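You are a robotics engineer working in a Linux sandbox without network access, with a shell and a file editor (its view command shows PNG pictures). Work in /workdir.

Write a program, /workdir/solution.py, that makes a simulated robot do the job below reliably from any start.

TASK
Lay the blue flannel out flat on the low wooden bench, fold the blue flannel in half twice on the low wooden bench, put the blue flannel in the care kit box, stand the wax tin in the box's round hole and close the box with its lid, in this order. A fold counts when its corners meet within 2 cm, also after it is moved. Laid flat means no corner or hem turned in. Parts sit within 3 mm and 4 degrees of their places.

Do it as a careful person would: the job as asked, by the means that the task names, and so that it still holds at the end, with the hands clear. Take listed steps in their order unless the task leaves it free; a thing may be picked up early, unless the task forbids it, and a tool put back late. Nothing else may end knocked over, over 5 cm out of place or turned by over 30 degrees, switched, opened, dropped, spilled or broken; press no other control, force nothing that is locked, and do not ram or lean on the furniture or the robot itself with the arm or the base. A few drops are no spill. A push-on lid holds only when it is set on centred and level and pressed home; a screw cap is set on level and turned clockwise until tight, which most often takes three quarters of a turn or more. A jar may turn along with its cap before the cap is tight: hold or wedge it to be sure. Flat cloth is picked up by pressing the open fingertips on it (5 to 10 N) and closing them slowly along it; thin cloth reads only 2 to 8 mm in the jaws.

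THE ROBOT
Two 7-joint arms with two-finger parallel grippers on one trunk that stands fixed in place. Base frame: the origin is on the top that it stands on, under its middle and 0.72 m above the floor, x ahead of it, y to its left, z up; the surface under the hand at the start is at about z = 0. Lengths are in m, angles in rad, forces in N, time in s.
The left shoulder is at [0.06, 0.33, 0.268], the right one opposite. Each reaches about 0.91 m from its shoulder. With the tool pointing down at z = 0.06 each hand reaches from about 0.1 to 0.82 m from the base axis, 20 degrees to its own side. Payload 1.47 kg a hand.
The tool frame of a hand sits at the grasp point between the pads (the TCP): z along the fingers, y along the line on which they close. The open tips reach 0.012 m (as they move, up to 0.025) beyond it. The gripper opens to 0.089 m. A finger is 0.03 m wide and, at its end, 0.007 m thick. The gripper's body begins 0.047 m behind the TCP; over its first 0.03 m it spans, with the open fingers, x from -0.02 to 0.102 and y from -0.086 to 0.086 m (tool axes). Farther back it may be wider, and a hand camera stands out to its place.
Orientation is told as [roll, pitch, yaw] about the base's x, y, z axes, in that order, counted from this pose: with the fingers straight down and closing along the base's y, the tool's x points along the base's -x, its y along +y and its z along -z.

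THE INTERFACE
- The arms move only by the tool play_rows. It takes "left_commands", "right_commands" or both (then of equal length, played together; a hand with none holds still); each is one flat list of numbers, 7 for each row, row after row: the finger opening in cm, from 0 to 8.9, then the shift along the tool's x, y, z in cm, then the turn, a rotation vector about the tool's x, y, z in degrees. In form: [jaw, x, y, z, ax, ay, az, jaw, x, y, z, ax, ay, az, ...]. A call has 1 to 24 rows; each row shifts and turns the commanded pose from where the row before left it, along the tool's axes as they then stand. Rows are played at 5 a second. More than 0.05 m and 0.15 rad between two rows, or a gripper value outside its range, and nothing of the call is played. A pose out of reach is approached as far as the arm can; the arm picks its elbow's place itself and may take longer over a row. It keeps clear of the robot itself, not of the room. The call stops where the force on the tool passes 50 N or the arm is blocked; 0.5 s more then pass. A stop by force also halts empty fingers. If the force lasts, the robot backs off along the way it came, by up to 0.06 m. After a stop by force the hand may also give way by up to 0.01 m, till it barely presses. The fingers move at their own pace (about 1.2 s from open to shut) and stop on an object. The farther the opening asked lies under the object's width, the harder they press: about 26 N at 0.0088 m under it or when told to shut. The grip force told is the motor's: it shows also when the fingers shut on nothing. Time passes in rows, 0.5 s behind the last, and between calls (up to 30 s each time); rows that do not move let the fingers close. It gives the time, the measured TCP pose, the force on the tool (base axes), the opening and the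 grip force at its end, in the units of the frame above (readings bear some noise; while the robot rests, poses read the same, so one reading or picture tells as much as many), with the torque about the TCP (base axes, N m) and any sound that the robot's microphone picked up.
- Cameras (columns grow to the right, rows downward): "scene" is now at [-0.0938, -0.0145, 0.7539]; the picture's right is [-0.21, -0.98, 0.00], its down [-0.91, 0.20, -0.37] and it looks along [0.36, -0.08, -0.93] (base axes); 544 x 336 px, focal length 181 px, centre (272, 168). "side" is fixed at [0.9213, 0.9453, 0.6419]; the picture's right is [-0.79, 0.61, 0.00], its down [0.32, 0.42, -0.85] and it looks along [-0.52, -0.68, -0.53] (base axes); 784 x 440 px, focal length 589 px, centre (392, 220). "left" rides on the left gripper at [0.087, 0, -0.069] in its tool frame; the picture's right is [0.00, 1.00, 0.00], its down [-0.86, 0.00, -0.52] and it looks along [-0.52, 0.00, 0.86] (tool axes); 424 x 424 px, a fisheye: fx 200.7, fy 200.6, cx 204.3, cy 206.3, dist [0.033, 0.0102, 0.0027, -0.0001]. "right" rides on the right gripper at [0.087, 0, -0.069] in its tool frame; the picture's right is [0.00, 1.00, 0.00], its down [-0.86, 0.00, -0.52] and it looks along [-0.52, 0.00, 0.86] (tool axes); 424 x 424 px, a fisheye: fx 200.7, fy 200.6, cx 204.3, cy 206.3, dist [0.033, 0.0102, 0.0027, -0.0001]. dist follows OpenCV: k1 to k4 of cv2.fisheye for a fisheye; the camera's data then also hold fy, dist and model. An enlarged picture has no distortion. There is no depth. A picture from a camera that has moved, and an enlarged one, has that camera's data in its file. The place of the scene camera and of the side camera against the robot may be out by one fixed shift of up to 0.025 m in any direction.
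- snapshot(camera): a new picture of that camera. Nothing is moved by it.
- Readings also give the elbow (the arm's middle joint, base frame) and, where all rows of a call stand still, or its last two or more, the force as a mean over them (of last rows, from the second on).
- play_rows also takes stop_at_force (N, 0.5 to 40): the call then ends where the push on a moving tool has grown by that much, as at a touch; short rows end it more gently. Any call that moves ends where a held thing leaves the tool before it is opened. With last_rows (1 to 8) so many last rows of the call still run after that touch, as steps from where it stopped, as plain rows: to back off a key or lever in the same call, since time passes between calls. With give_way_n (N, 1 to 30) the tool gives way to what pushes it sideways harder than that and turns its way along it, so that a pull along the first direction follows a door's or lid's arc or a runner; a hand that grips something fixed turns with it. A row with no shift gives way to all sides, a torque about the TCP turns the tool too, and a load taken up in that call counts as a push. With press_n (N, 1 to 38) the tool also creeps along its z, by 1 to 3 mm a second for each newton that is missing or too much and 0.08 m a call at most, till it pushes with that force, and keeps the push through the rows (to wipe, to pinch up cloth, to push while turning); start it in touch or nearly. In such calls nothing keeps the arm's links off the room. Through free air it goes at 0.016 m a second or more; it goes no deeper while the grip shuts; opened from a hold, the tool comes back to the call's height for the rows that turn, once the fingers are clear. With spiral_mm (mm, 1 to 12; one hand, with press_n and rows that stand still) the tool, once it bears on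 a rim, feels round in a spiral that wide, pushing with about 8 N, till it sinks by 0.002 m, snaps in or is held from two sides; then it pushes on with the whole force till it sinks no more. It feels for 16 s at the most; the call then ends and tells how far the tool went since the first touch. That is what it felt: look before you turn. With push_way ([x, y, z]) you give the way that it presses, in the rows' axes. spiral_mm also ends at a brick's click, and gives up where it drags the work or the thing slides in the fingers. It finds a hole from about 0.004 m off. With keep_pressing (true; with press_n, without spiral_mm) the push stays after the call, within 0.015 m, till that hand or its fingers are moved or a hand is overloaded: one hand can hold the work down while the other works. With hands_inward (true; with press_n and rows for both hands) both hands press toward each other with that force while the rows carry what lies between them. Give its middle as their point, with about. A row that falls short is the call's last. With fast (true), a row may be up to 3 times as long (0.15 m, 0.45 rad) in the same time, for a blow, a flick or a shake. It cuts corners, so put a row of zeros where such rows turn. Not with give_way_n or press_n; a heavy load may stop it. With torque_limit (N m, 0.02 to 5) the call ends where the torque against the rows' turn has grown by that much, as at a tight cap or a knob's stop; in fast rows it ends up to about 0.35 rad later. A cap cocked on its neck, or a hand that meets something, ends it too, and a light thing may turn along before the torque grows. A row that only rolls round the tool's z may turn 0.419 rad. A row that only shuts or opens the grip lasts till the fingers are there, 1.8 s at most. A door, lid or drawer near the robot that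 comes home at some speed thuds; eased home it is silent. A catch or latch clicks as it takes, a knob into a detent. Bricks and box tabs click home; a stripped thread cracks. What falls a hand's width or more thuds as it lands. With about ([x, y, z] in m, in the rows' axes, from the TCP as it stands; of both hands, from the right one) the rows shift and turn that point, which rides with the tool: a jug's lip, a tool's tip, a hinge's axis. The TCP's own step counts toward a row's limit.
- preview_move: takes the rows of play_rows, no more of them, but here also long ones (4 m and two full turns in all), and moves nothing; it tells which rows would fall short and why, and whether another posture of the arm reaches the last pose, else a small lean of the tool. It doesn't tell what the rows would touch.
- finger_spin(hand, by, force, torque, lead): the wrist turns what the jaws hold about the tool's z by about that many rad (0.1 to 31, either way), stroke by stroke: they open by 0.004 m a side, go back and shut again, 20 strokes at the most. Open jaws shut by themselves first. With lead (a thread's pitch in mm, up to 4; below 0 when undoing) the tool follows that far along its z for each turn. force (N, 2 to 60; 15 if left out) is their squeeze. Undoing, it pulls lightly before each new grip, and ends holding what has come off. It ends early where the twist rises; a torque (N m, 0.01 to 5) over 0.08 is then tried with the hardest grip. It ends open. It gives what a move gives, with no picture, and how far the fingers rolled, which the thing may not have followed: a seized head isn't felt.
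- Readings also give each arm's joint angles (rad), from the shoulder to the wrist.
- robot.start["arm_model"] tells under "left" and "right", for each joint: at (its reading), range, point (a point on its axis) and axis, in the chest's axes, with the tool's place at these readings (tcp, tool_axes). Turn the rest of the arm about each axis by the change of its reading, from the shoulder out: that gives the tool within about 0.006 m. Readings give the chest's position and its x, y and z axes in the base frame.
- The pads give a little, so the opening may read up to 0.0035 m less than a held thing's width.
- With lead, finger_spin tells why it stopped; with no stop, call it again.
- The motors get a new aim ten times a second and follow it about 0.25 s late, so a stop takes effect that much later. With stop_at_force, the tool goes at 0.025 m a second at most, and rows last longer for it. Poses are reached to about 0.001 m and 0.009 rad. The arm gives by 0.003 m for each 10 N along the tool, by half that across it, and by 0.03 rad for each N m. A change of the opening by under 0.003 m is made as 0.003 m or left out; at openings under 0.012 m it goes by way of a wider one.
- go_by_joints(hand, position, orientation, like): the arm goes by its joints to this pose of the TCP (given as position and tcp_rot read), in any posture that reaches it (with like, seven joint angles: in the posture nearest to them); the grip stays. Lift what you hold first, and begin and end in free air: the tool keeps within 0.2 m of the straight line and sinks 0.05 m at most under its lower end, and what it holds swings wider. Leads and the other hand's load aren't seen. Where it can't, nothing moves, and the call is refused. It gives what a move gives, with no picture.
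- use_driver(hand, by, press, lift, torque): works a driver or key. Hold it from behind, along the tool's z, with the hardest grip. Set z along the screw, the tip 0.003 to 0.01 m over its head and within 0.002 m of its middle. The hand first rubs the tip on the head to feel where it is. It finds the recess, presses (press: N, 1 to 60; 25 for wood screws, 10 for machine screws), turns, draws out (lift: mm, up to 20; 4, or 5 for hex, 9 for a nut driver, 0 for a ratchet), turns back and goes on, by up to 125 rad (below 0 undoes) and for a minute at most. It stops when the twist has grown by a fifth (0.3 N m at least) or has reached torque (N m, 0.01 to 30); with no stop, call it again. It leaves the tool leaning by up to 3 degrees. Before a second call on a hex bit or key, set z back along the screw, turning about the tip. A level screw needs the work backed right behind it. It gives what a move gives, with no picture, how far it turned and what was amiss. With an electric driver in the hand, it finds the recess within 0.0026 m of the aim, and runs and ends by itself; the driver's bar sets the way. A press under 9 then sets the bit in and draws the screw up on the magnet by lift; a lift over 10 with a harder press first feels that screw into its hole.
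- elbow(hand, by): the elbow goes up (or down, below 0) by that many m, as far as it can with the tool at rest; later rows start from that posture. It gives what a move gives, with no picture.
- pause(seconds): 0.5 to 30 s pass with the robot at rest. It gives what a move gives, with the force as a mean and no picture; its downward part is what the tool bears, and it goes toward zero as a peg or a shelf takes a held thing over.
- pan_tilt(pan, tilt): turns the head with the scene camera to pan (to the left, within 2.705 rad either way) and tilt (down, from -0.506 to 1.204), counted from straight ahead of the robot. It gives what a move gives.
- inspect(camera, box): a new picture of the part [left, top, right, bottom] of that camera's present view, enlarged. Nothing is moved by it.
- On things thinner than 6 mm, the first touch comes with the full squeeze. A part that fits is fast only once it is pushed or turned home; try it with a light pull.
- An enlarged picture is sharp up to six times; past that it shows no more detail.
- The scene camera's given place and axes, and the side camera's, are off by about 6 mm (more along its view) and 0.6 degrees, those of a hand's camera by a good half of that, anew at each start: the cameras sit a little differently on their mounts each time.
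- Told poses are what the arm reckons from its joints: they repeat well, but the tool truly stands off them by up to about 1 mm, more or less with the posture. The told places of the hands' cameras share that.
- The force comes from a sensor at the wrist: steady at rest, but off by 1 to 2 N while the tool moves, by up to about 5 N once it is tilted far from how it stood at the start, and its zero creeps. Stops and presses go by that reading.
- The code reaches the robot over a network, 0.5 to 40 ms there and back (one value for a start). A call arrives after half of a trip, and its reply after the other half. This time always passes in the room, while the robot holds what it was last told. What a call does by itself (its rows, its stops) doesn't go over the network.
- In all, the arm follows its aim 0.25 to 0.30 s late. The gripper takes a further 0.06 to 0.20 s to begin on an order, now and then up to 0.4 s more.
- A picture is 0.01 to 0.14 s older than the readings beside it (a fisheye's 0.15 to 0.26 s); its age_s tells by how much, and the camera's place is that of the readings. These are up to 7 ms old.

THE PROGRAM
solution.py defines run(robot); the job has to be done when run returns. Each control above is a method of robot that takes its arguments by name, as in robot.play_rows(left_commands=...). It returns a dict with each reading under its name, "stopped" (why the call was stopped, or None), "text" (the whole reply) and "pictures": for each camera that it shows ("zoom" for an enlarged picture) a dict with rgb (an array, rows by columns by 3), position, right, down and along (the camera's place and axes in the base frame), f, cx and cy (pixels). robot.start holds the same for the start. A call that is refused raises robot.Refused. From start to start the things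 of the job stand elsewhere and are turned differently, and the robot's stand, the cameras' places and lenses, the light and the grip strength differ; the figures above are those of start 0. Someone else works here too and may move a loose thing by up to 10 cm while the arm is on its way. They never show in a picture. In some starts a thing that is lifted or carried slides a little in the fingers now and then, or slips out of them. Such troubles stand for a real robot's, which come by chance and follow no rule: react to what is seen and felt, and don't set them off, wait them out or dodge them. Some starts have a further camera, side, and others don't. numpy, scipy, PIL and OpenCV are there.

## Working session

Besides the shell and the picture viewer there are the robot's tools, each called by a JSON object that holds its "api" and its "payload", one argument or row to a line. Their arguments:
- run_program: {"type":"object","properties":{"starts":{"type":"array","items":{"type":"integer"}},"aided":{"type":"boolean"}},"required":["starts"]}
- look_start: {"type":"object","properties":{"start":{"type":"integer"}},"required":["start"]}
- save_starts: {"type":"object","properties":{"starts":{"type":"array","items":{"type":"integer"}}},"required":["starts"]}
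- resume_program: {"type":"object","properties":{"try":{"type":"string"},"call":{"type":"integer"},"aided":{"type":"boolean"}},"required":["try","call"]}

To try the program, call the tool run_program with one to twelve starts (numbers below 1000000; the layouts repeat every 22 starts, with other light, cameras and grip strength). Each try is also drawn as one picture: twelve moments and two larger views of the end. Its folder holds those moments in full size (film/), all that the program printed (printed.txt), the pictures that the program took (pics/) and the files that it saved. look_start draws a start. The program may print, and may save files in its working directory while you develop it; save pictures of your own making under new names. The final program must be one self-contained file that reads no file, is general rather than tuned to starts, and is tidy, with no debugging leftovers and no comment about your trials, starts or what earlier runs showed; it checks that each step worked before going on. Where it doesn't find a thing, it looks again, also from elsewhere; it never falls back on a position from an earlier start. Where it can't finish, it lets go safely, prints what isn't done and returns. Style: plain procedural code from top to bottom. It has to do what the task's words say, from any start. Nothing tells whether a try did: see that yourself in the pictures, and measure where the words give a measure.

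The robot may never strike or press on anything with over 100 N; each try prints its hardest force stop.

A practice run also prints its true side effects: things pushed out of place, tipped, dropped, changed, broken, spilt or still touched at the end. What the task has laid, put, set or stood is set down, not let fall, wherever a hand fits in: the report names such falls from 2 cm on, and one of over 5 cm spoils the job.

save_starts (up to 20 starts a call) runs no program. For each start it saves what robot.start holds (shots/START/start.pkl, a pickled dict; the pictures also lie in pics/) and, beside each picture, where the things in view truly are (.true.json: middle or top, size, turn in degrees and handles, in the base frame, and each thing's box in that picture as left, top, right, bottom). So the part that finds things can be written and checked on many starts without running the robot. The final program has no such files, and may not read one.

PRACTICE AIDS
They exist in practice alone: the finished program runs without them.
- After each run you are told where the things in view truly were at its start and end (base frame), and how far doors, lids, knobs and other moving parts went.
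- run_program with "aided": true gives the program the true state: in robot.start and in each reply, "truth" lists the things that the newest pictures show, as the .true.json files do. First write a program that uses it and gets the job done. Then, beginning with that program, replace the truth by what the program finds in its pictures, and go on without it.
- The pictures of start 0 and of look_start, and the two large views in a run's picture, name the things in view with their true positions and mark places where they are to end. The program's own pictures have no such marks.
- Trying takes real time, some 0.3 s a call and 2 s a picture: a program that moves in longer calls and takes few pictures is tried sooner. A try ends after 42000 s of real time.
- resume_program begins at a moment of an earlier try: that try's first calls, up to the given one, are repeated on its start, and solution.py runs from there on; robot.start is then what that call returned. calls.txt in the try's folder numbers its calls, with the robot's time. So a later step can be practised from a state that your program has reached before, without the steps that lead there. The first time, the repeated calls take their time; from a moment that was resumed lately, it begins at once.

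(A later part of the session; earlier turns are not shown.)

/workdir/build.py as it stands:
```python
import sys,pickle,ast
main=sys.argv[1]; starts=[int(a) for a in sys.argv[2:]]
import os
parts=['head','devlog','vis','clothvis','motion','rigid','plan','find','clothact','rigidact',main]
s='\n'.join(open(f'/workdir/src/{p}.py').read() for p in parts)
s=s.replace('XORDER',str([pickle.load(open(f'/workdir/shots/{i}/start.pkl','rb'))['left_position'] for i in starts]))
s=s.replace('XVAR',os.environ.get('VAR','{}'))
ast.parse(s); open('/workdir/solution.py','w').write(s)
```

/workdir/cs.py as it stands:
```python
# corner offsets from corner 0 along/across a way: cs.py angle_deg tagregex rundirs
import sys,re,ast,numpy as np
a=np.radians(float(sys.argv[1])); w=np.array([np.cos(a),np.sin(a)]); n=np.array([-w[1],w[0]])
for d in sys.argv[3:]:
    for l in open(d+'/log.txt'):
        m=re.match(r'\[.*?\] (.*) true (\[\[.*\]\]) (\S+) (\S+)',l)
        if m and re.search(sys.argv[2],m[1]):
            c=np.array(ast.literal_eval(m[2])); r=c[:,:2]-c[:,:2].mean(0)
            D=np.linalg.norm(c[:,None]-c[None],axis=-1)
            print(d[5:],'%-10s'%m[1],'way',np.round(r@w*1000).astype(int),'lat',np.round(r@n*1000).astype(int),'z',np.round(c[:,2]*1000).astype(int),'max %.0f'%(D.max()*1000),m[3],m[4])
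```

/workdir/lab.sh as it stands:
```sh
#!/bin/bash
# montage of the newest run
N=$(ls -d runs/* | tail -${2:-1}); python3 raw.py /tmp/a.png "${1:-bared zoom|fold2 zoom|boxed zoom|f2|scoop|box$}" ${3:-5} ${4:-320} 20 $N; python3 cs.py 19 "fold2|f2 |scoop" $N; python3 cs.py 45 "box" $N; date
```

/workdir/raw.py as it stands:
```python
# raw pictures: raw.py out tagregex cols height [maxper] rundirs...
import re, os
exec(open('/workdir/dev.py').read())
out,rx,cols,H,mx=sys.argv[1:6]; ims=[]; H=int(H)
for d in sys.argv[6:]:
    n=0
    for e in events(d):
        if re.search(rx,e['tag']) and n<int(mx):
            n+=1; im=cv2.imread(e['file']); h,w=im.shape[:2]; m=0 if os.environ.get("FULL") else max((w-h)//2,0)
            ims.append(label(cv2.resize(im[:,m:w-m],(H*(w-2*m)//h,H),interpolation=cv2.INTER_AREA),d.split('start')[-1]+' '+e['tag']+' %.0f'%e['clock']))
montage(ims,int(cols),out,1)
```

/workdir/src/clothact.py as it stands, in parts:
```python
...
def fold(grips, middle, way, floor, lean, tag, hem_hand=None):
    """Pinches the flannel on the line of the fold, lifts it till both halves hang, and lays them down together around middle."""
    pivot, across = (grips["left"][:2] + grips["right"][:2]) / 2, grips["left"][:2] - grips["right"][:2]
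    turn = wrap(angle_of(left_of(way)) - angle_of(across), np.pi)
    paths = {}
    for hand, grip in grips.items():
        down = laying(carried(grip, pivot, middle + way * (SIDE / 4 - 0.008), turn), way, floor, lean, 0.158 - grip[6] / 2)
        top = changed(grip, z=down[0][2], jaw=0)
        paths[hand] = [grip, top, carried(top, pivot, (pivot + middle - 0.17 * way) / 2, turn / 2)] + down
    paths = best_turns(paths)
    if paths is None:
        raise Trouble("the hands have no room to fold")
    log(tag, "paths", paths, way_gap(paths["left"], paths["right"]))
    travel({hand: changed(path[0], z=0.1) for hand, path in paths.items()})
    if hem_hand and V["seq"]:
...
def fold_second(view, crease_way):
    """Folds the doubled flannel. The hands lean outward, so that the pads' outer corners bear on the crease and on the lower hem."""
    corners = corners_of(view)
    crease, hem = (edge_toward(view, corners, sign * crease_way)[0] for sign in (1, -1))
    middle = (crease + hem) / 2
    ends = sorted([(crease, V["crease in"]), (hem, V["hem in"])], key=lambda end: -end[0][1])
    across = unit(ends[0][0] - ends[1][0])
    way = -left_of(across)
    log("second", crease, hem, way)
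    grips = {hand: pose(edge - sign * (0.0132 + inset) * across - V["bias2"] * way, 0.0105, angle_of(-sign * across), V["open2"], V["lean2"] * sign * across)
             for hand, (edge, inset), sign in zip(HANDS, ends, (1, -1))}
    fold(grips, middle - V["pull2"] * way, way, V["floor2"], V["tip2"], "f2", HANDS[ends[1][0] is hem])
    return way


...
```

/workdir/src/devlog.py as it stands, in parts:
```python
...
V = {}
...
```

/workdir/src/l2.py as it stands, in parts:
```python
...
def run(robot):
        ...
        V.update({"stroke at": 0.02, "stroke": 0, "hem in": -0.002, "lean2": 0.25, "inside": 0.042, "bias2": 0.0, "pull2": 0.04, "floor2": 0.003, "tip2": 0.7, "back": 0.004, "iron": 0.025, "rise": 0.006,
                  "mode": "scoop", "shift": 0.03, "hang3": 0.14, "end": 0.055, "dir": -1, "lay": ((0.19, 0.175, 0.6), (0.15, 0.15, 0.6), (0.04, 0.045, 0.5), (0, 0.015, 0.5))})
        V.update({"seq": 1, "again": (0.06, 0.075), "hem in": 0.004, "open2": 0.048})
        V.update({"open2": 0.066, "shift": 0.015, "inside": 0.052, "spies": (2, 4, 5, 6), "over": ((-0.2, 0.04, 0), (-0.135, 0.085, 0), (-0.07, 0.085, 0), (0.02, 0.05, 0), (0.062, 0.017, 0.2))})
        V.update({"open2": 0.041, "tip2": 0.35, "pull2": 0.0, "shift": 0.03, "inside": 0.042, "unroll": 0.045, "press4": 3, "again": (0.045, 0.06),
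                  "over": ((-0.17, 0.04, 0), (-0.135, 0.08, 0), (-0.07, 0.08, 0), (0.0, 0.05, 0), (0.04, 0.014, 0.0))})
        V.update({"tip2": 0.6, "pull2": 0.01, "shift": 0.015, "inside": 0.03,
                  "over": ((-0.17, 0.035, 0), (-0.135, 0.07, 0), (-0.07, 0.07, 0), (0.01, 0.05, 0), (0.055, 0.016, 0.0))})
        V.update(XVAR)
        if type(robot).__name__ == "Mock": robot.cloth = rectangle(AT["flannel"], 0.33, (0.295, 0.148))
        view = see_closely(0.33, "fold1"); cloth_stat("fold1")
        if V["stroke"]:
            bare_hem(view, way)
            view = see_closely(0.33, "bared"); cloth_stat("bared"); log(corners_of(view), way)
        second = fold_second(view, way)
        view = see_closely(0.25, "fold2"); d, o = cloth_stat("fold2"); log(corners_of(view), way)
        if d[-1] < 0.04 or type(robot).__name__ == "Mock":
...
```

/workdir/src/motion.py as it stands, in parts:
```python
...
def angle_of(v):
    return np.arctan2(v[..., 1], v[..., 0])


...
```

View /tmp/a.png

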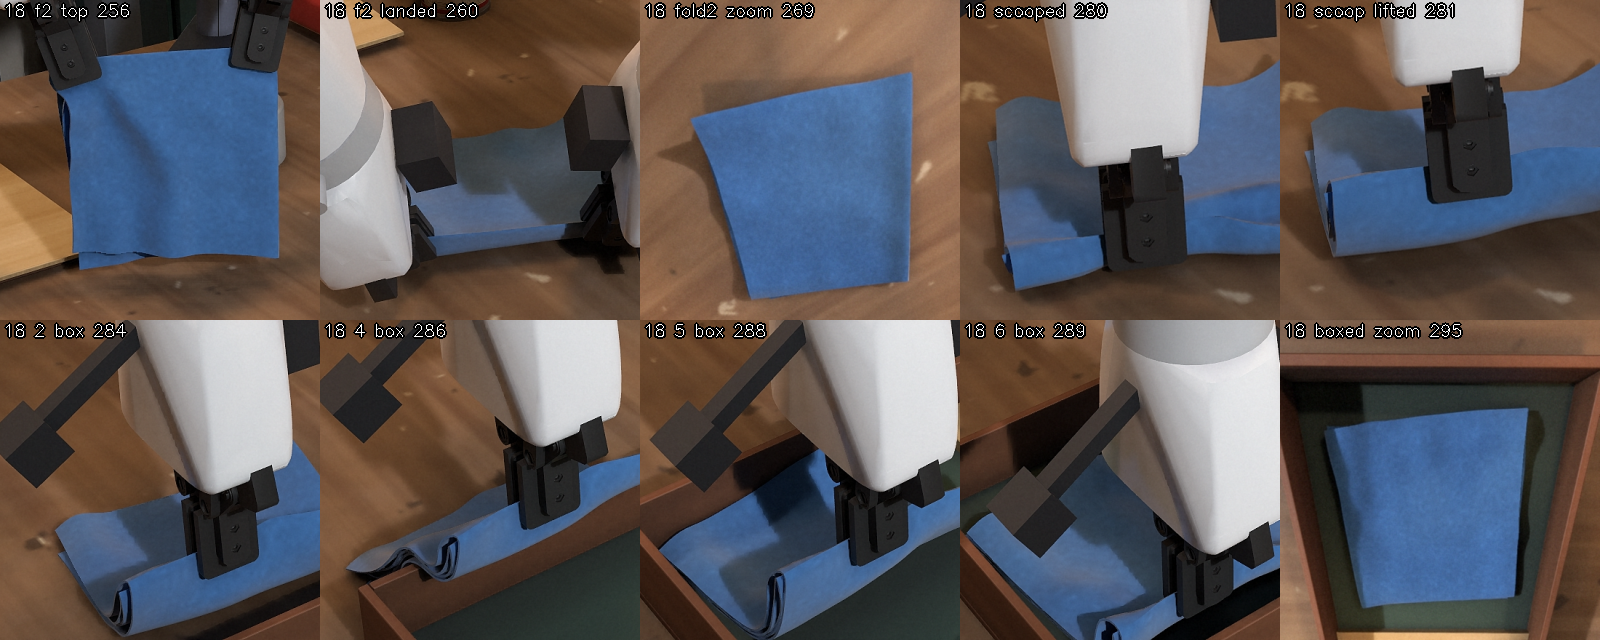

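```bash
cd /workdir && FULL=1 python3 raw.py /tmp/a.png "f2 first|f2 pinched|f2 top|4 box" 2 440 20 runs/024_start18; grep -E "second|\] pinched" runs/024_start18/log.txt | cut -c1-150
```

```text
[ 231.6     7] second [0.3715 0.1555] [0.4211 0.0137] [0.944 0.33 ]
[ 244.9   102] pinched left [ 0.3792  0.1369  0.0039 -1.236  -0.2307 -0.0886  0.    ] F [-1.3, -0.7, 8.3] w 0.0037 28.3 q [0.063, 0.066, 0.497, 2.733,
[ 252.3   216] pinched right [ 0.4178  0.0338  0.0065 -4.3805  0.2443  0.0738  0.    ] F [0.7, 0.8, 6.7] w 0.0043 27.4 q [0.513, 0.407, 0.218, 2.19, 0
[ 279.9   499] pinched left [ 0.4491  0.0837  0.0046 -4.3613 -0.0257  0.0556  0.    ] F [2.0, 0.5, 9.2] w 0.0065 22.6 q [0.497, 0.335, 0.047, 2.244, 0
```

View /tmp/a.png

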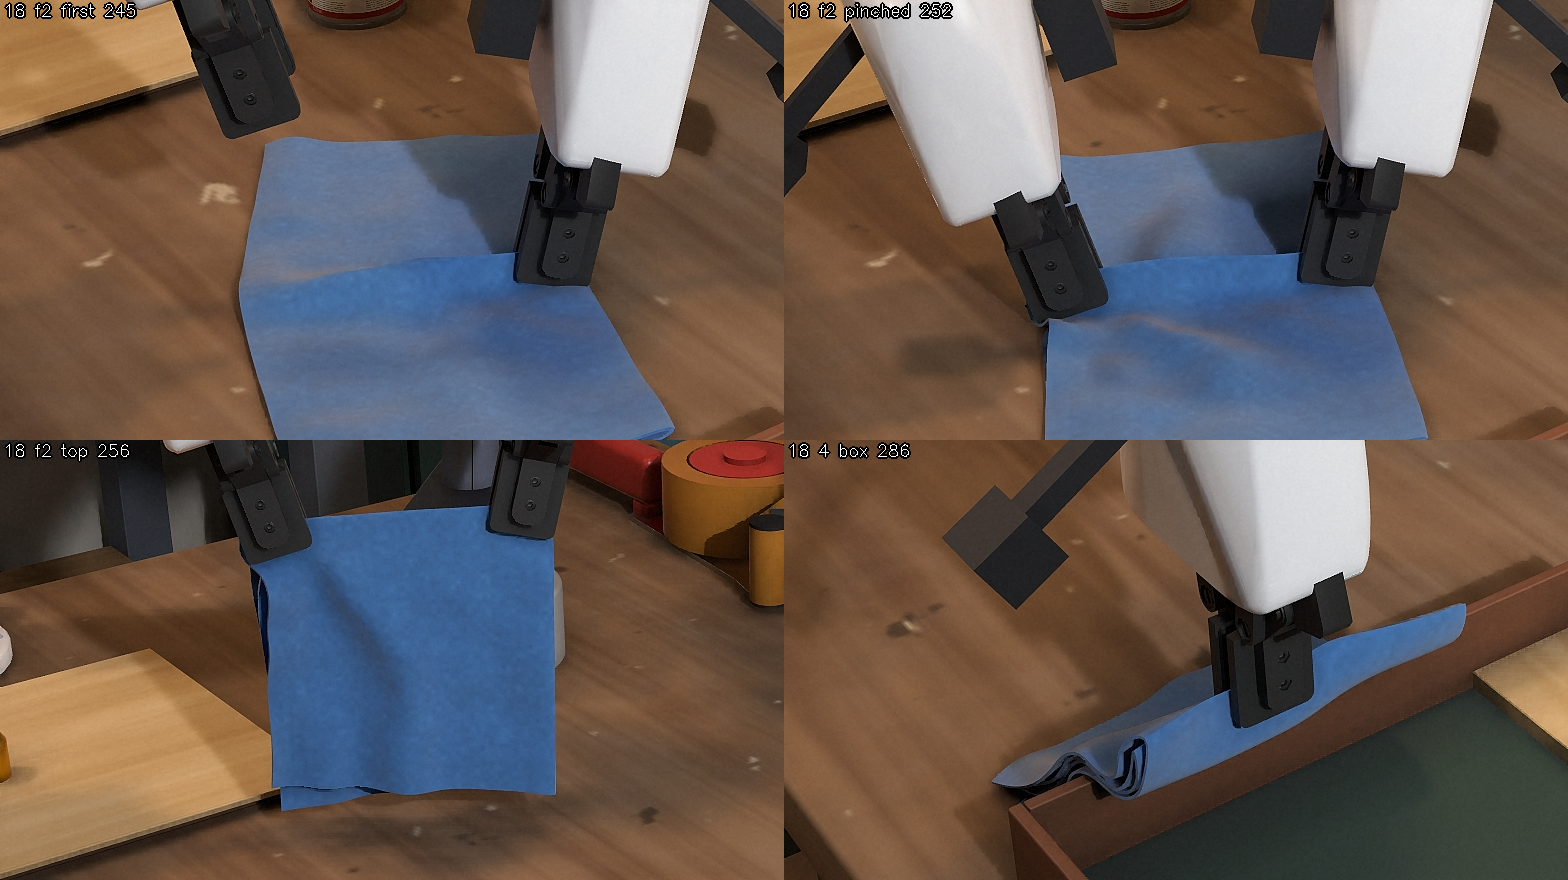

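```bash
cd /workdir && python3 - <<'E'
s=open('src/clothact.py').read()
s=s.replace('''[(crease, V["crease in"]), (hem, V["hem in"])]''','''[(crease, V["crease in"], V["open2"], V["lean2"]), (hem, V["hem in"], V["hem open"], V["hem lean"])]''')
s=s.replace('''0.0105, angle_of(-sign * across), V["open2"], V["lean2"] * sign * across)
             for hand, (edge, inset), sign''','''0.009 + 0.012 * lean, angle_of(-sign * across), opening, lean * sign * across)
             for hand, (edge, inset, opening, lean), sign''')
s=s.replace('''way, floor, lean, 0.158 - grip[6] / 2)''','''way, floor, lean, 0.137)''')
open('src/clothact.py','w').write(s)
s=open('src/l2.py').read()
s=s.replace('''        V.update(XVAR)''','''        V.update({"hem open": 0.036, "hem lean": 0.05, "lean2": 0.38, "hem in": 0.001})
        V.update(XVAR)''')
open('src/l2.py','w').write(s)
E
VAR='{}' python3 build.py l2 && python3 mock.py 18 | tail -3
```

```text
 l2.5 2.5 2.5 2.5 2.5 2.5 boxed[150 150 150 150 212 212] o0.99 z10
 real 1
18 clock 61
```

{"api": "resume_program", "payload": {
  "try": "010_start18",
  "call": 133,
  "aided": true
}}

```text
start 18: the program ran to its end; ended at 298 s after 38 calls; force stops 0; side effects: none; picture: runs/025_start18/film.png
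truly, at the start (base frame, m): blue flannel middle [0.408, 0.036, 0.02], its own corners [[0.391, -0.051, 0.009], [0.468, 0.023, 0.003], [0.429, 0.147, 0.001], [0.32, -0.008, 0.003]], 30% lying open; low wooden bench top [0.297, 0.17, 0.0], turned 45.0 degrees; care kit box inside top [0.711, 0.23, 0.005], turned 45.0 degrees; red wax tin middle [0.12, -0.018, 0.016], turned 53.0 degrees; maple box lid middle [0.208, -0.213, 0.018], turned -135.0 degrees
truly, at the end (base frame, m): blue flannel middle [0.406, 0.072, 0.005], its own corners [[0.388, -0.025, 0.001], [0.416, -0.02, 0.001], [0.349, -0.017, 0.001], [0.366, -0.022, 0.004]], 29% lying open; low wooden bench top [0.297, 0.17, 0.0], turned 45.0 degrees; care kit box inside top [0.711, 0.23, 0.005], turned 45.0 degrees; red wax tin middle [0.12, -0.018, 0.016], turned 53.0 degrees; maple box lid middle [0.208, -0.213, 0.018], turned -135.0 degrees; care kit box middle [0.686, 0.254, 0.022], turned 45.0 degrees
fold1[  5   9 292 296 298 302] o0.52 z14
 l3.7 r2.8 r3.1 r7.1 fold2[18 22 28 40 50 67] o0.29 z28
 real 1017
```

```bash
cd /workdir && ./lab.sh "fold2 zoom|boxed zoom|f2 [ptl]|scoop|[45] box$" 1 5 320
```

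```text
025_start18 f2 first   way [-149  144  151 -146] lat [ 0 -2  2  0] z [2 6 3 1] max 300 0.018 0.49
025_start18 f2 thin    way [-134  129  146 -141] lat [-6 -3  7  1] z [1 5 3 1] max 287 0.02 0.48
025_start18 f2 thin    way [-119  109  139 -129] lat [-8 -5 12  1] z [1 5 3 1] max 269 0.031 0.46
025_start18 f2 pinched way [ -97   86  126 -114] lat [-6 -4  8  3] z [1 2 3 1] max 240 0.049 0.43
025_start18 f2 top     way [-18  16   5  -3] lat [-6 -2  9 -1] z [59 72 22 40] max 52 0.2 0.09
025_start18 f2 landed  way [  6  35 -29 -13] lat [ -5 -11  13   3] z [1 1 1 4] max 68 0.051 0.26
025_start18 fold2      way [  6  35 -28 -13] lat [ -6 -11  14   4] z [1 1 1 4] max 67 0.29 0.028
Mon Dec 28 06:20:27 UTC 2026
```

View /tmp/a.png

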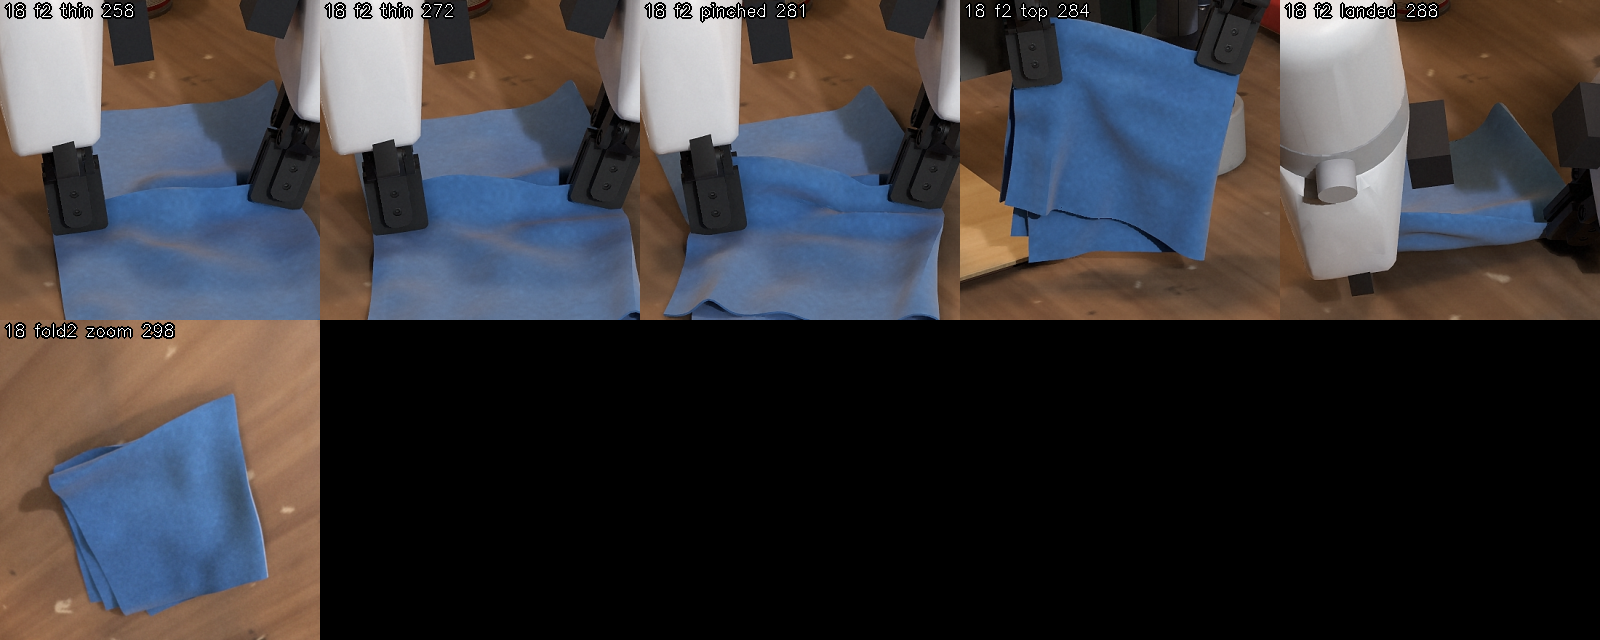

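```bash
cd /workdir && cat src/plan.py src/find.py src/clothvis.py
```

```text
# ---------------------------------------------------------------- where to work

AT = {}                          # where the things were last seen


def rectangle(centre, yaw, size):
    """Corners, counter-clockwise."""
    a, b = heading(yaw) * size[0] / 2, left_of(heading(yaw)) * size[1] / 2
    return np.asarray(centre)[:2] + np.array([a + b, b - a, -a - b, a - b])


def outside(shape, other):
    """How far the points of other lie beyond the best-parting edge of a convex, counter-clockwise shape."""
    edges = np.roll(shape, -1, -2) - shape
    edges = edges / np.linalg.norm(edges, axis=-1, keepdims=True)
    return cross(other[..., None, :, :] - shape[..., :, None, :], edges[..., :, None, :]).min(-1).max(-1)


def inside(shape, other):
    """How far all points of other lie within a convex, counter-clockwise shape."""
    edges = np.roll(shape, -1, 0) - shape
    return (cross(edges[:, None], other[..., None, :, :] - shape[:, None]) / np.linalg.norm(edges, axis=1)[:, None]).min((-2, -1))


def shapes_gap(a, b):
    return np.maximum(outside(a, b), outside(b, a))


def things():
    """The outlines of all that stands on the bench but the flannel."""
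    return [rectangle(AT["box"], AT["box"][2], BOX), rectangle(AT["lid"], AT["lid"][2], BOX), rectangle(AT["tin"], 0, (2 * TIN_RADIUS,) * 2),
            rectangle((0, 0), 0, (0.18, 0.12))] + [rectangle(SHOULDER[hand], 0, (0.13, 0.13)) for hand in HANDS]


def clearance(shapes):
    """How far convex shapes stay from the things on the bench, and inside the part of it that those things mark out."""
    bench = cv2.convexHull(np.vstack(things()).astype(np.float32))[:, 0].astype(float)
    return np.min([0.02 + inside(bench, shapes)] + [shapes_gap(shapes, thing) for thing in things()], 0)


def finger_room(p):
    """The gap between the fingers of a hand that stands on the bench and the things on it."""
    return min(shapes_gap(rectangle(p, p[3], (0.03, p[6] + 0.02)), thing) for thing in things())


def places(yaws):
    """A grid of places in front of the robot, each with all these directions."""
    x, y, yaw = (g.ravel() for g in np.meshgrid(np.arange(0.24, 0.56, 0.01), np.arange(-0.3, 0.31, 0.01), yaws))
    return np.stack([x, y], 1), heading(yaw).T


def work_place(trailing):
    """Where to lay the flannel: its middle and the direction from the right hand to the left. trailing is +1 where the
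    flannel is to lie to the left of that direction, else -1."""
    centre, along = places(np.radians(np.arange(0, 181, 7.5)))
    across = along * SIDE / 2
    ahead = left_of(across)
    front, rear = (1.2, 1.0) if trailing > 0 else (1.0, 1.2)
    room = clearance(centre[:, None] + np.stack([across + front * ahead, front * ahead - across, -across - rear * ahead, across - rear * ahead], 1))
    back = trailing * ahead
    arms = np.min([pair_room(centre + 0.9 * across + k * back, centre - 0.9 * across + k * back) for k in (1.2, -0.9)], 0)
    for hand, sign in zip(HANDS, (1, -1)):
        arms = np.minimum(arms, 0.645 - np.linalg.norm(centre + 0.9 * sign * across + 1.3 * back - SHOULDER[hand], axis=1))
    best = (np.minimum(room, arms + 0.015) + 0.1 * np.minimum(arms, 0.05) + 0.1 * np.minimum(room, 0.05)).argmax()
    log("work place", centre[best], along[best], "room", room[best], "arms", arms[best])
    return centre[best], along[best]


def second_room(middle, across, way):
    """The room for arms and wrists when the hands, side by side and with their cameras outward, make the second fold."""
    rooms = []
    for k in (-0.16, 0.08):
        left, right = middle + k * way + 0.1 * across, middle + k * way - 0.1 * across
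        wrists = np.minimum(np.abs(wrap(angle_of(-across) - angle_of(left - SHOULDER["left"]))),
                            np.abs(wrap(angle_of(across) - angle_of(right - SHOULDER["right"]))))
        rooms.append(np.minimum(pair_room(left, right), 0.15 * (wrists - 0.25)))
    return np.minimum(*rooms)


def strip_place(along_now):
    """Where to lay the flannel down in its first fold, so that both hands can make the second: its middle, the way to its
    crease, and on which side of the line from the right hand to the left that way lies."""
    centre, along = places(angle_of(along_now) + np.radians(np.arange(-60, 61, 7.5)))
    across = left_of(along) * np.sign(along[:, :1])
    second = np.maximum(second_room(centre, across, along), second_room(centre, across, -along))
    scores = []
    for side in (1, -1):
        way, end = side * left_of(along), along * SIDE / 2
        quad = np.stack([end + 0.1 * way, 0.1 * way - end, -end - 0.14 * way, end - 0.14 * way], 1)[:, ::side]
        first = np.min([pair_room(centre + k * way + 0.92 * end, centre + k * way - 0.92 * end) for k in (-0.16, 0.08)], 0)
        rooms = np.array([clearance(centre[:, None] + quad), first, second])
        scores.append(np.minimum(rooms.min(0), 0.05) + 0.1 * np.minimum(rooms, 0.07).sum(0) + 0.01 * along @ along_now)
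    k, best = np.unravel_index(np.argmax(scores), np.shape(scores))
    side = 1 - 2 * k
    log("strip place", centre[best], np.degrees(angle_of(along[best])), side, scores[k][best])
    return centre[best], side * left_of(along[best]), side

# ---------------------------------------------------------------- looking for things

SWEEPS = ([(0.69, 0.27), (0.47, 0.05), (0.25, -0.17)], [(0.3, 0.45), (0.55, -0.05), (0.22, 0.02)])
MIDDLE = np.array([0.45, 0.05])
FINDERS = {"box": (rough_box, fit_box, 0.33), "lid": (rough_lid, fit_lid, 0.3), "tin": (rough_tin, fit_tin, 0.22)}


def sweep(k):
    """Pictures of the whole bench, from high up."""
    TAG[0] = "sweep"
    return [look_down(xy, 0.42, -2.4, ahead=0.04) for xy in SWEEPS[k % 2]]


def search(name, pics=None):
    """The rough place of a thing, wherever on the bench it is."""
    for k in range(4):
        pics = pics or sweep(k)
        if name == "flannel":
            views = [view for view in (cloth_view(pic, pic["position"], 0.45) for pic in pics) if view]
            place = max(views, key=lambda view: view["area"] * (1 + view["whole"]))["centre"] if views else None
        else:
            place = FINDERS[name][0](pics, MIDDLE, 0.55)
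        if place is not None:
            return place
        pics = None
    raise Trouble("the %s is nowhere to be seen" % name)


def locate(name, yaw=None, **offsets):
    """Measures the box, the lid or the tin from right above it; returns that picture."""
    rough, fit, height = FINDERS[name]
    for _ in range(5):
        TAG[0] = name
        pic = look_down(AT[name], height, yaw, **offsets)
        place = rough([pic], AT[name], 0.3)
        if place is None:
            AT[name] = search(name)
            continue
        place, share = fit([pic], place)
        moved, AT[name] = np.linalg.norm(place[:2] - AT[name][:2]), place
        check(name, place, share)
        if moved < 0.03 and share > 0.5:
            return pic
    raise Trouble("could not measure the " + name)


def see_flannel(height, tag="flannel"):
    """A view of the whole flannel from above."""
    for _ in range(5):
        TAG[0] = tag
        view = cloth_view(look_down(AT["flannel"], height), AT["flannel"])
        if view is None:
            AT["flannel"] = search("flannel")
            continue
        AT["flannel"] = (view["outline"].min(0) + view["outline"].max(0)) / 2
        if view["whole"]:
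            return view
        height = min(height + 0.05, 0.45)
    raise Trouble("could not see the whole flannel")


def see_closely(height, tag):
    """As see_flannel, from an enlarged picture."""
    view = see_flannel(height, tag)
    around = view["outline"] + 0.02 * (view["outline"] - view["centre"]) / np.linalg.norm(view["outline"] - view["centre"], axis=1)[:, None]
    TAG[0] = tag + " zoom"
    close = cloth_view(enlarged(view["pic"], np.c_[around, np.zeros(len(around))]), AT["flannel"])
    return close if close and close["whole"] else view


def circle_flannel(outline):
    """Plain and enlarged pictures of the flannel from four sides."""
    centre, radius = cv2.minEnclosingCircle(outline.astype(np.float32))
    centre, height = np.array(centre), np.clip(2 * radius + 0.05, 0.28, 0.4)
    toward = angle_of(centre - SHOULDER["left"])
    turns = toward - 1.0 - 0.95 * np.arange(4)
    around = np.c_[outline + 0.02 * (outline - centre) / radius, np.zeros(len(outline))]
    plain, close = [], []
    for yaw, ahead, aside, higher in zip(turns, (0.07, 0.04, 0.03, 0.08), (0.06, -0.06, 0.06, -0.06), (0.04, 0, 0, 0.04)):
        TAG[0] = "survey"
        plain.append(look_down(centre, height + higher, yaw, ahead=ahead, aside=aside))
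        TAG[0] = "close"
        close.append(enlarged(plain[-1], around))
    return plain, close


def survey():
    """Finds all four things and how the left camera sits. Returns the enlarged pictures of the flannel."""
    pics = sweep(0)
    learn_bench(pics)
    AT["flannel"] = search("flannel", pics)
    plain, close = circle_flannel(see_flannel(0.33, "heap")["outline"])
    if not calibrate("left", plain + pics, AT["flannel"]):
        raise Trouble("could not find how the camera sits")
    ROBOT["bench pictures"] = plain
    for name in FINDERS:
        AT[name] = FINDERS[name][1](pics + plain, search(name, pics))[0]
        check(name, AT[name], 1)
    return close

# ---------------------------------------------------------------- seeing the flannel

def tints(image):
    """Logarithms of green to red and of blue to green: colour, whatever the brightness."""
    image = cv2.GaussianBlur(image, (0, 0), 0.8) + 3
    return np.log(image[..., 1] / image[..., 0]), np.log(image[..., 2] / image[..., 1])


def cloth_mask(image, valid, least_blue=-0.13):
    """The flannel in a top view: the bluish patch that holds the most plain blue."""
    green, blue = tints(image)
    core = valid & (blue > 0.03) & (green + blue > 0.15) & (image[..., 2] > 25)
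    loose = (valid & (blue > least_blue) & (green + blue > -0.12)).astype(np.uint8)
    count, labels = cv2.connectedComponents(cv2.morphologyEx(loose, cv2.MORPH_OPEN, np.ones((2, 2))) & loose, connectivity=4)
    votes = np.bincount(labels[core], minlength=count)
    votes[0] = 0
    if votes.max() < 300:
        return np.zeros_like(loose)
    mask = cv2.dilate((labels == votes.argmax()).astype(np.uint8), np.ones((3, 3))) & loose
    outlines = cv2.findContours(mask, cv2.RETR_EXTERNAL, cv2.CHAIN_APPROX_NONE)[0]
    return cv2.drawContours(np.zeros_like(mask), [max(outlines, key=cv2.contourArea)], -1, 1, cv2.FILLED)


def outline_of(mask, points):
    """The outline of a mask in the base frame, counter-clockwise, a point every millimetre."""
    cells = max(cv2.findContours(mask, cv2.RETR_EXTERNAL, cv2.CHAIN_APPROX_NONE)[0], key=len)[:, 0]
    line = gaussian_filter1d(points[cells[:, 1], cells[:, 0], :2], 1.0, axis=0, mode="wrap")
    if cross(line, np.roll(line, -1, 0)).sum() < 0:
        line = line[::-1]
    line = np.vstack([line, line[:1]])
    run = np.r_[0, np.cumsum(np.linalg.norm(np.diff(line, axis=0), axis=1))]
    at = np.arange(0, run[-1], 0.001)
    return np.stack([np.interp(at, run, line[:, 0]), np.interp(at, run, line[:, 1])], 1)


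def cross(a, b):
    return a[..., 0] * b[..., 1] - a[..., 1] * b[..., 0]


def unit(v):
    return np.asarray(v, float) / (np.linalg.norm(v) + 1e-12)


def fit_line(points):
    """Middle, direction (from the first point to the last) and scatter of a run of points."""
    middle = points.mean(0)
    _, spread, axes = np.linalg.svd(points - middle, full_matrices=False)
    return middle, axes[0] * np.sign(axes[0] @ (points[-1] - points[0])), spread[1] / np.sqrt(len(points))


def meet(p, d, q, e):
    return p + d * cross(q - p, e) / (cross(d, e) + 1e-12)


def cloth_view(pic, centre, half=0.3, z=0.002):
    """What one picture shows of the flannel, or None."""
    image, valid, points = top_view(pic, centre, half, z)
    mask = cloth_mask(image, valid)
    if mask.sum() < 3000:
        return None
    rim = cv2.erode(valid.astype(np.uint8), np.ones((7, 7)), borderValue=0) == 0
    return {"pic": pic, "z": z, "image": image, "mask": mask, "points": points, "rim": rim, "outline": outline_of(mask, points),
            "whole": not (mask.astype(bool) & rim).any(), "area": mask.sum() * 1e-6, "centre": points[mask > 0][:, :2].mean(0)}


def sample(view, grid, xy):
    cells = np.round((np.asarray(xy) - view["points"][0, 0, :2]) / 0.001).astype(int).clip(0, len(grid) - 1)
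    return grid[cells[..., 0], cells[..., 1]]


def tips_of(view):
    """The pointed places of the outline, with what tells a true corner from the end of a fold."""
    line = view["outline"]
    count = len(line)
    back, ahead = line - np.roll(line, 9, 0), np.roll(line, -9, 0) - line
    turn = np.arctan2(cross(back, ahead), (back * ahead).sum(1))
    shade = cv2.GaussianBlur(np.log(view["image"][..., 2] + 8), (0, 0), 1.5)
    slope = np.hypot(*np.gradient(shade))
    depth = cv2.distanceTransform(view["mask"], cv2.DIST_L2, 3)
    tips = []
    for k in np.flatnonzero((turn > 0.65) & (turn == maximum_filter1d(turn, 17, mode="wrap"))):
        if sample(view, view["rim"], line[k]):
            continue
        sides = []
        for way in (1, -1):
            middle, direction, scatter = fit_line(line[(k + way * np.arange(3, 17)) % count])
            straight = 16
            for length in range(20, 64, 4):
                longer = fit_line(line[(k + way * np.arange(3, length + 1)) % count])
                if longer[2] > 0.0006:
                    break
                straight = length
                if length <= 32:
                    middle, direction, scatter = longer
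            sides.append((middle, direction, straight))
        (p, d, run_d), (q, e, run_e) = sides
        point = meet(p, d, q, e)
        blunt = np.linalg.norm(point - line[k])
        if blunt > 0.008:
            point = line[k]
        inside = (np.linalg.norm(view["points"][..., :2] - point, axis=-1) < 0.035) & (depth > 4)
        tips.append({"point": point, "inward": unit(d + e), "angle": np.degrees(np.arccos(np.clip(d @ e, -1, 1))), "blunt": blunt,
                     "straight": sorted([run_d, run_e]), "creased": np.percentile(slope[inside], 90) if inside.sum() > 20 else 0.1,
                     "along": k})
    return tips


def corners_of(view):
    """The four corners of a flannel that lies squarely, counter-clockwise, each from the two edges next to it."""
    line = view["outline"]
    rough = cv2.boxPoints(cv2.minAreaRect((line * 1000).astype(np.float32))).astype(float) / 1000
    if cross(rough[1] - rough[0], rough[2] - rough[1]) < 0:
        rough = rough[::-1]
    corners = []
    for k in range(4):
        ways = [unit(rough[(k + 1) % 4] - rough[k]), unit(rough[k - 1] - rough[k])]
        edges = []
        for way, inward in (ways, ways[::-1]):
            along, inside = (line - rough[k]) @ way, (line - rough[k]) @ inward
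            near = (along > 0.018) & (along < 0.07) & (inside < np.minimum(0.8 * along, 0.035))
            edges.append(fit_line(line[near])[:2] if near.sum() > 15 else (rough[k], way))
        point = meet(*edges[0], *edges[1])
        corners.append(point if np.linalg.norm(point - rough[k]) < 0.05 else rough[k])
    return np.array(corners)
```

```bash
cd /workdir && VAR='{"hem open":0.039,"hem lean":0.25,"lean2":0.25,"hem in":0.004,"bias2":0.005,"tip2":0.45,"again":[]}' python3 build.py l2 && python3 mock.py 18 | tail -3
```

```text
 l2.5 2.5 2.5 2.5 2.5 2.5 boxed[150 150 150 150 212 212] o0.99 z10
 real 1
18 clock 50
```

{"api": "resume_program", "payload": {
  "try": "010_start18",
  "call": 133,
  "aided": true
}}

```text
start 18: the program ran to its end; ended at 273 s after 26 calls; force stops 0; side effects: none; picture: runs/026_start18/film.png
truly, at the start (base frame, m): blue flannel middle [0.408, 0.036, 0.02], its own corners [[0.391, -0.051, 0.009], [0.468, 0.023, 0.003], [0.429, 0.147, 0.001], [0.32, -0.008, 0.003]], 30% lying open; low wooden bench top [0.297, 0.17, 0.0], turned 45.0 degrees; care kit box inside top [0.711, 0.23, 0.005], turned 45.0 degrees; red wax tin middle [0.12, -0.018, 0.016], turned 53.0 degrees; maple box lid middle [0.208, -0.213, 0.018], turned -135.0 degrees
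truly, at the end (base frame, m): blue flannel middle [0.372, 0.099, 0.006], its own corners [[0.34, 0.009, 0.002], [0.356, -0.015, 0.001], [0.276, 0.041, 0.001], [0.269, 0.109, 0.011]], 36% lying open; low wooden bench top [0.297, 0.17, 0.0], turned 45.0 degrees; care kit box inside top [0.711, 0.23, 0.005], turned 45.0 degrees; red wax tin middle [0.12, -0.018, 0.016], turned 53.0 degrees; maple box lid middle [0.208, -0.213, 0.018], turned -135.0 degrees; care kit box middle [0.686, 0.254, 0.022], turned 45.0 degrees
fold1[  5   9 292 296 298 302] o0.52 z14
 l2.8 r2.5 fold2[ 29  69  72  98 123 152] o0.36 z26
 real 593
```

```bash
cd /workdir && ./lab.sh "fold2 zoom|boxed zoom|f2 [ptl]|scoop|[45] box$" 1 5 300
```

```text
026_start18 f2 first   way [-146  143  148 -145] lat [-1  0  2 -1] z [2 6 2 1] max 295 0.02 0.47
026_start18 f2 pinched way [-131  127  135 -131] lat [ 1 -1  0  0] z [3 6 3 1] max 266 0.023 0.45
026_start18 f2 top     way [-29  -8  28   9] lat [-29 -49   0  78] z [23 21  1  1] max 129 0.167 0.11
026_start18 f2 landed  way [ 19  26 -31 -15] lat [-35 -63  16  82] z [ 2  1  1 11] max 151 0.025 0.35
026_start18 fold2      way [ 19  27 -31 -15] lat [-35 -63  16  82] z [ 2  1  1 11] max 152 0.36 0.026
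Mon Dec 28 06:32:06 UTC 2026
```

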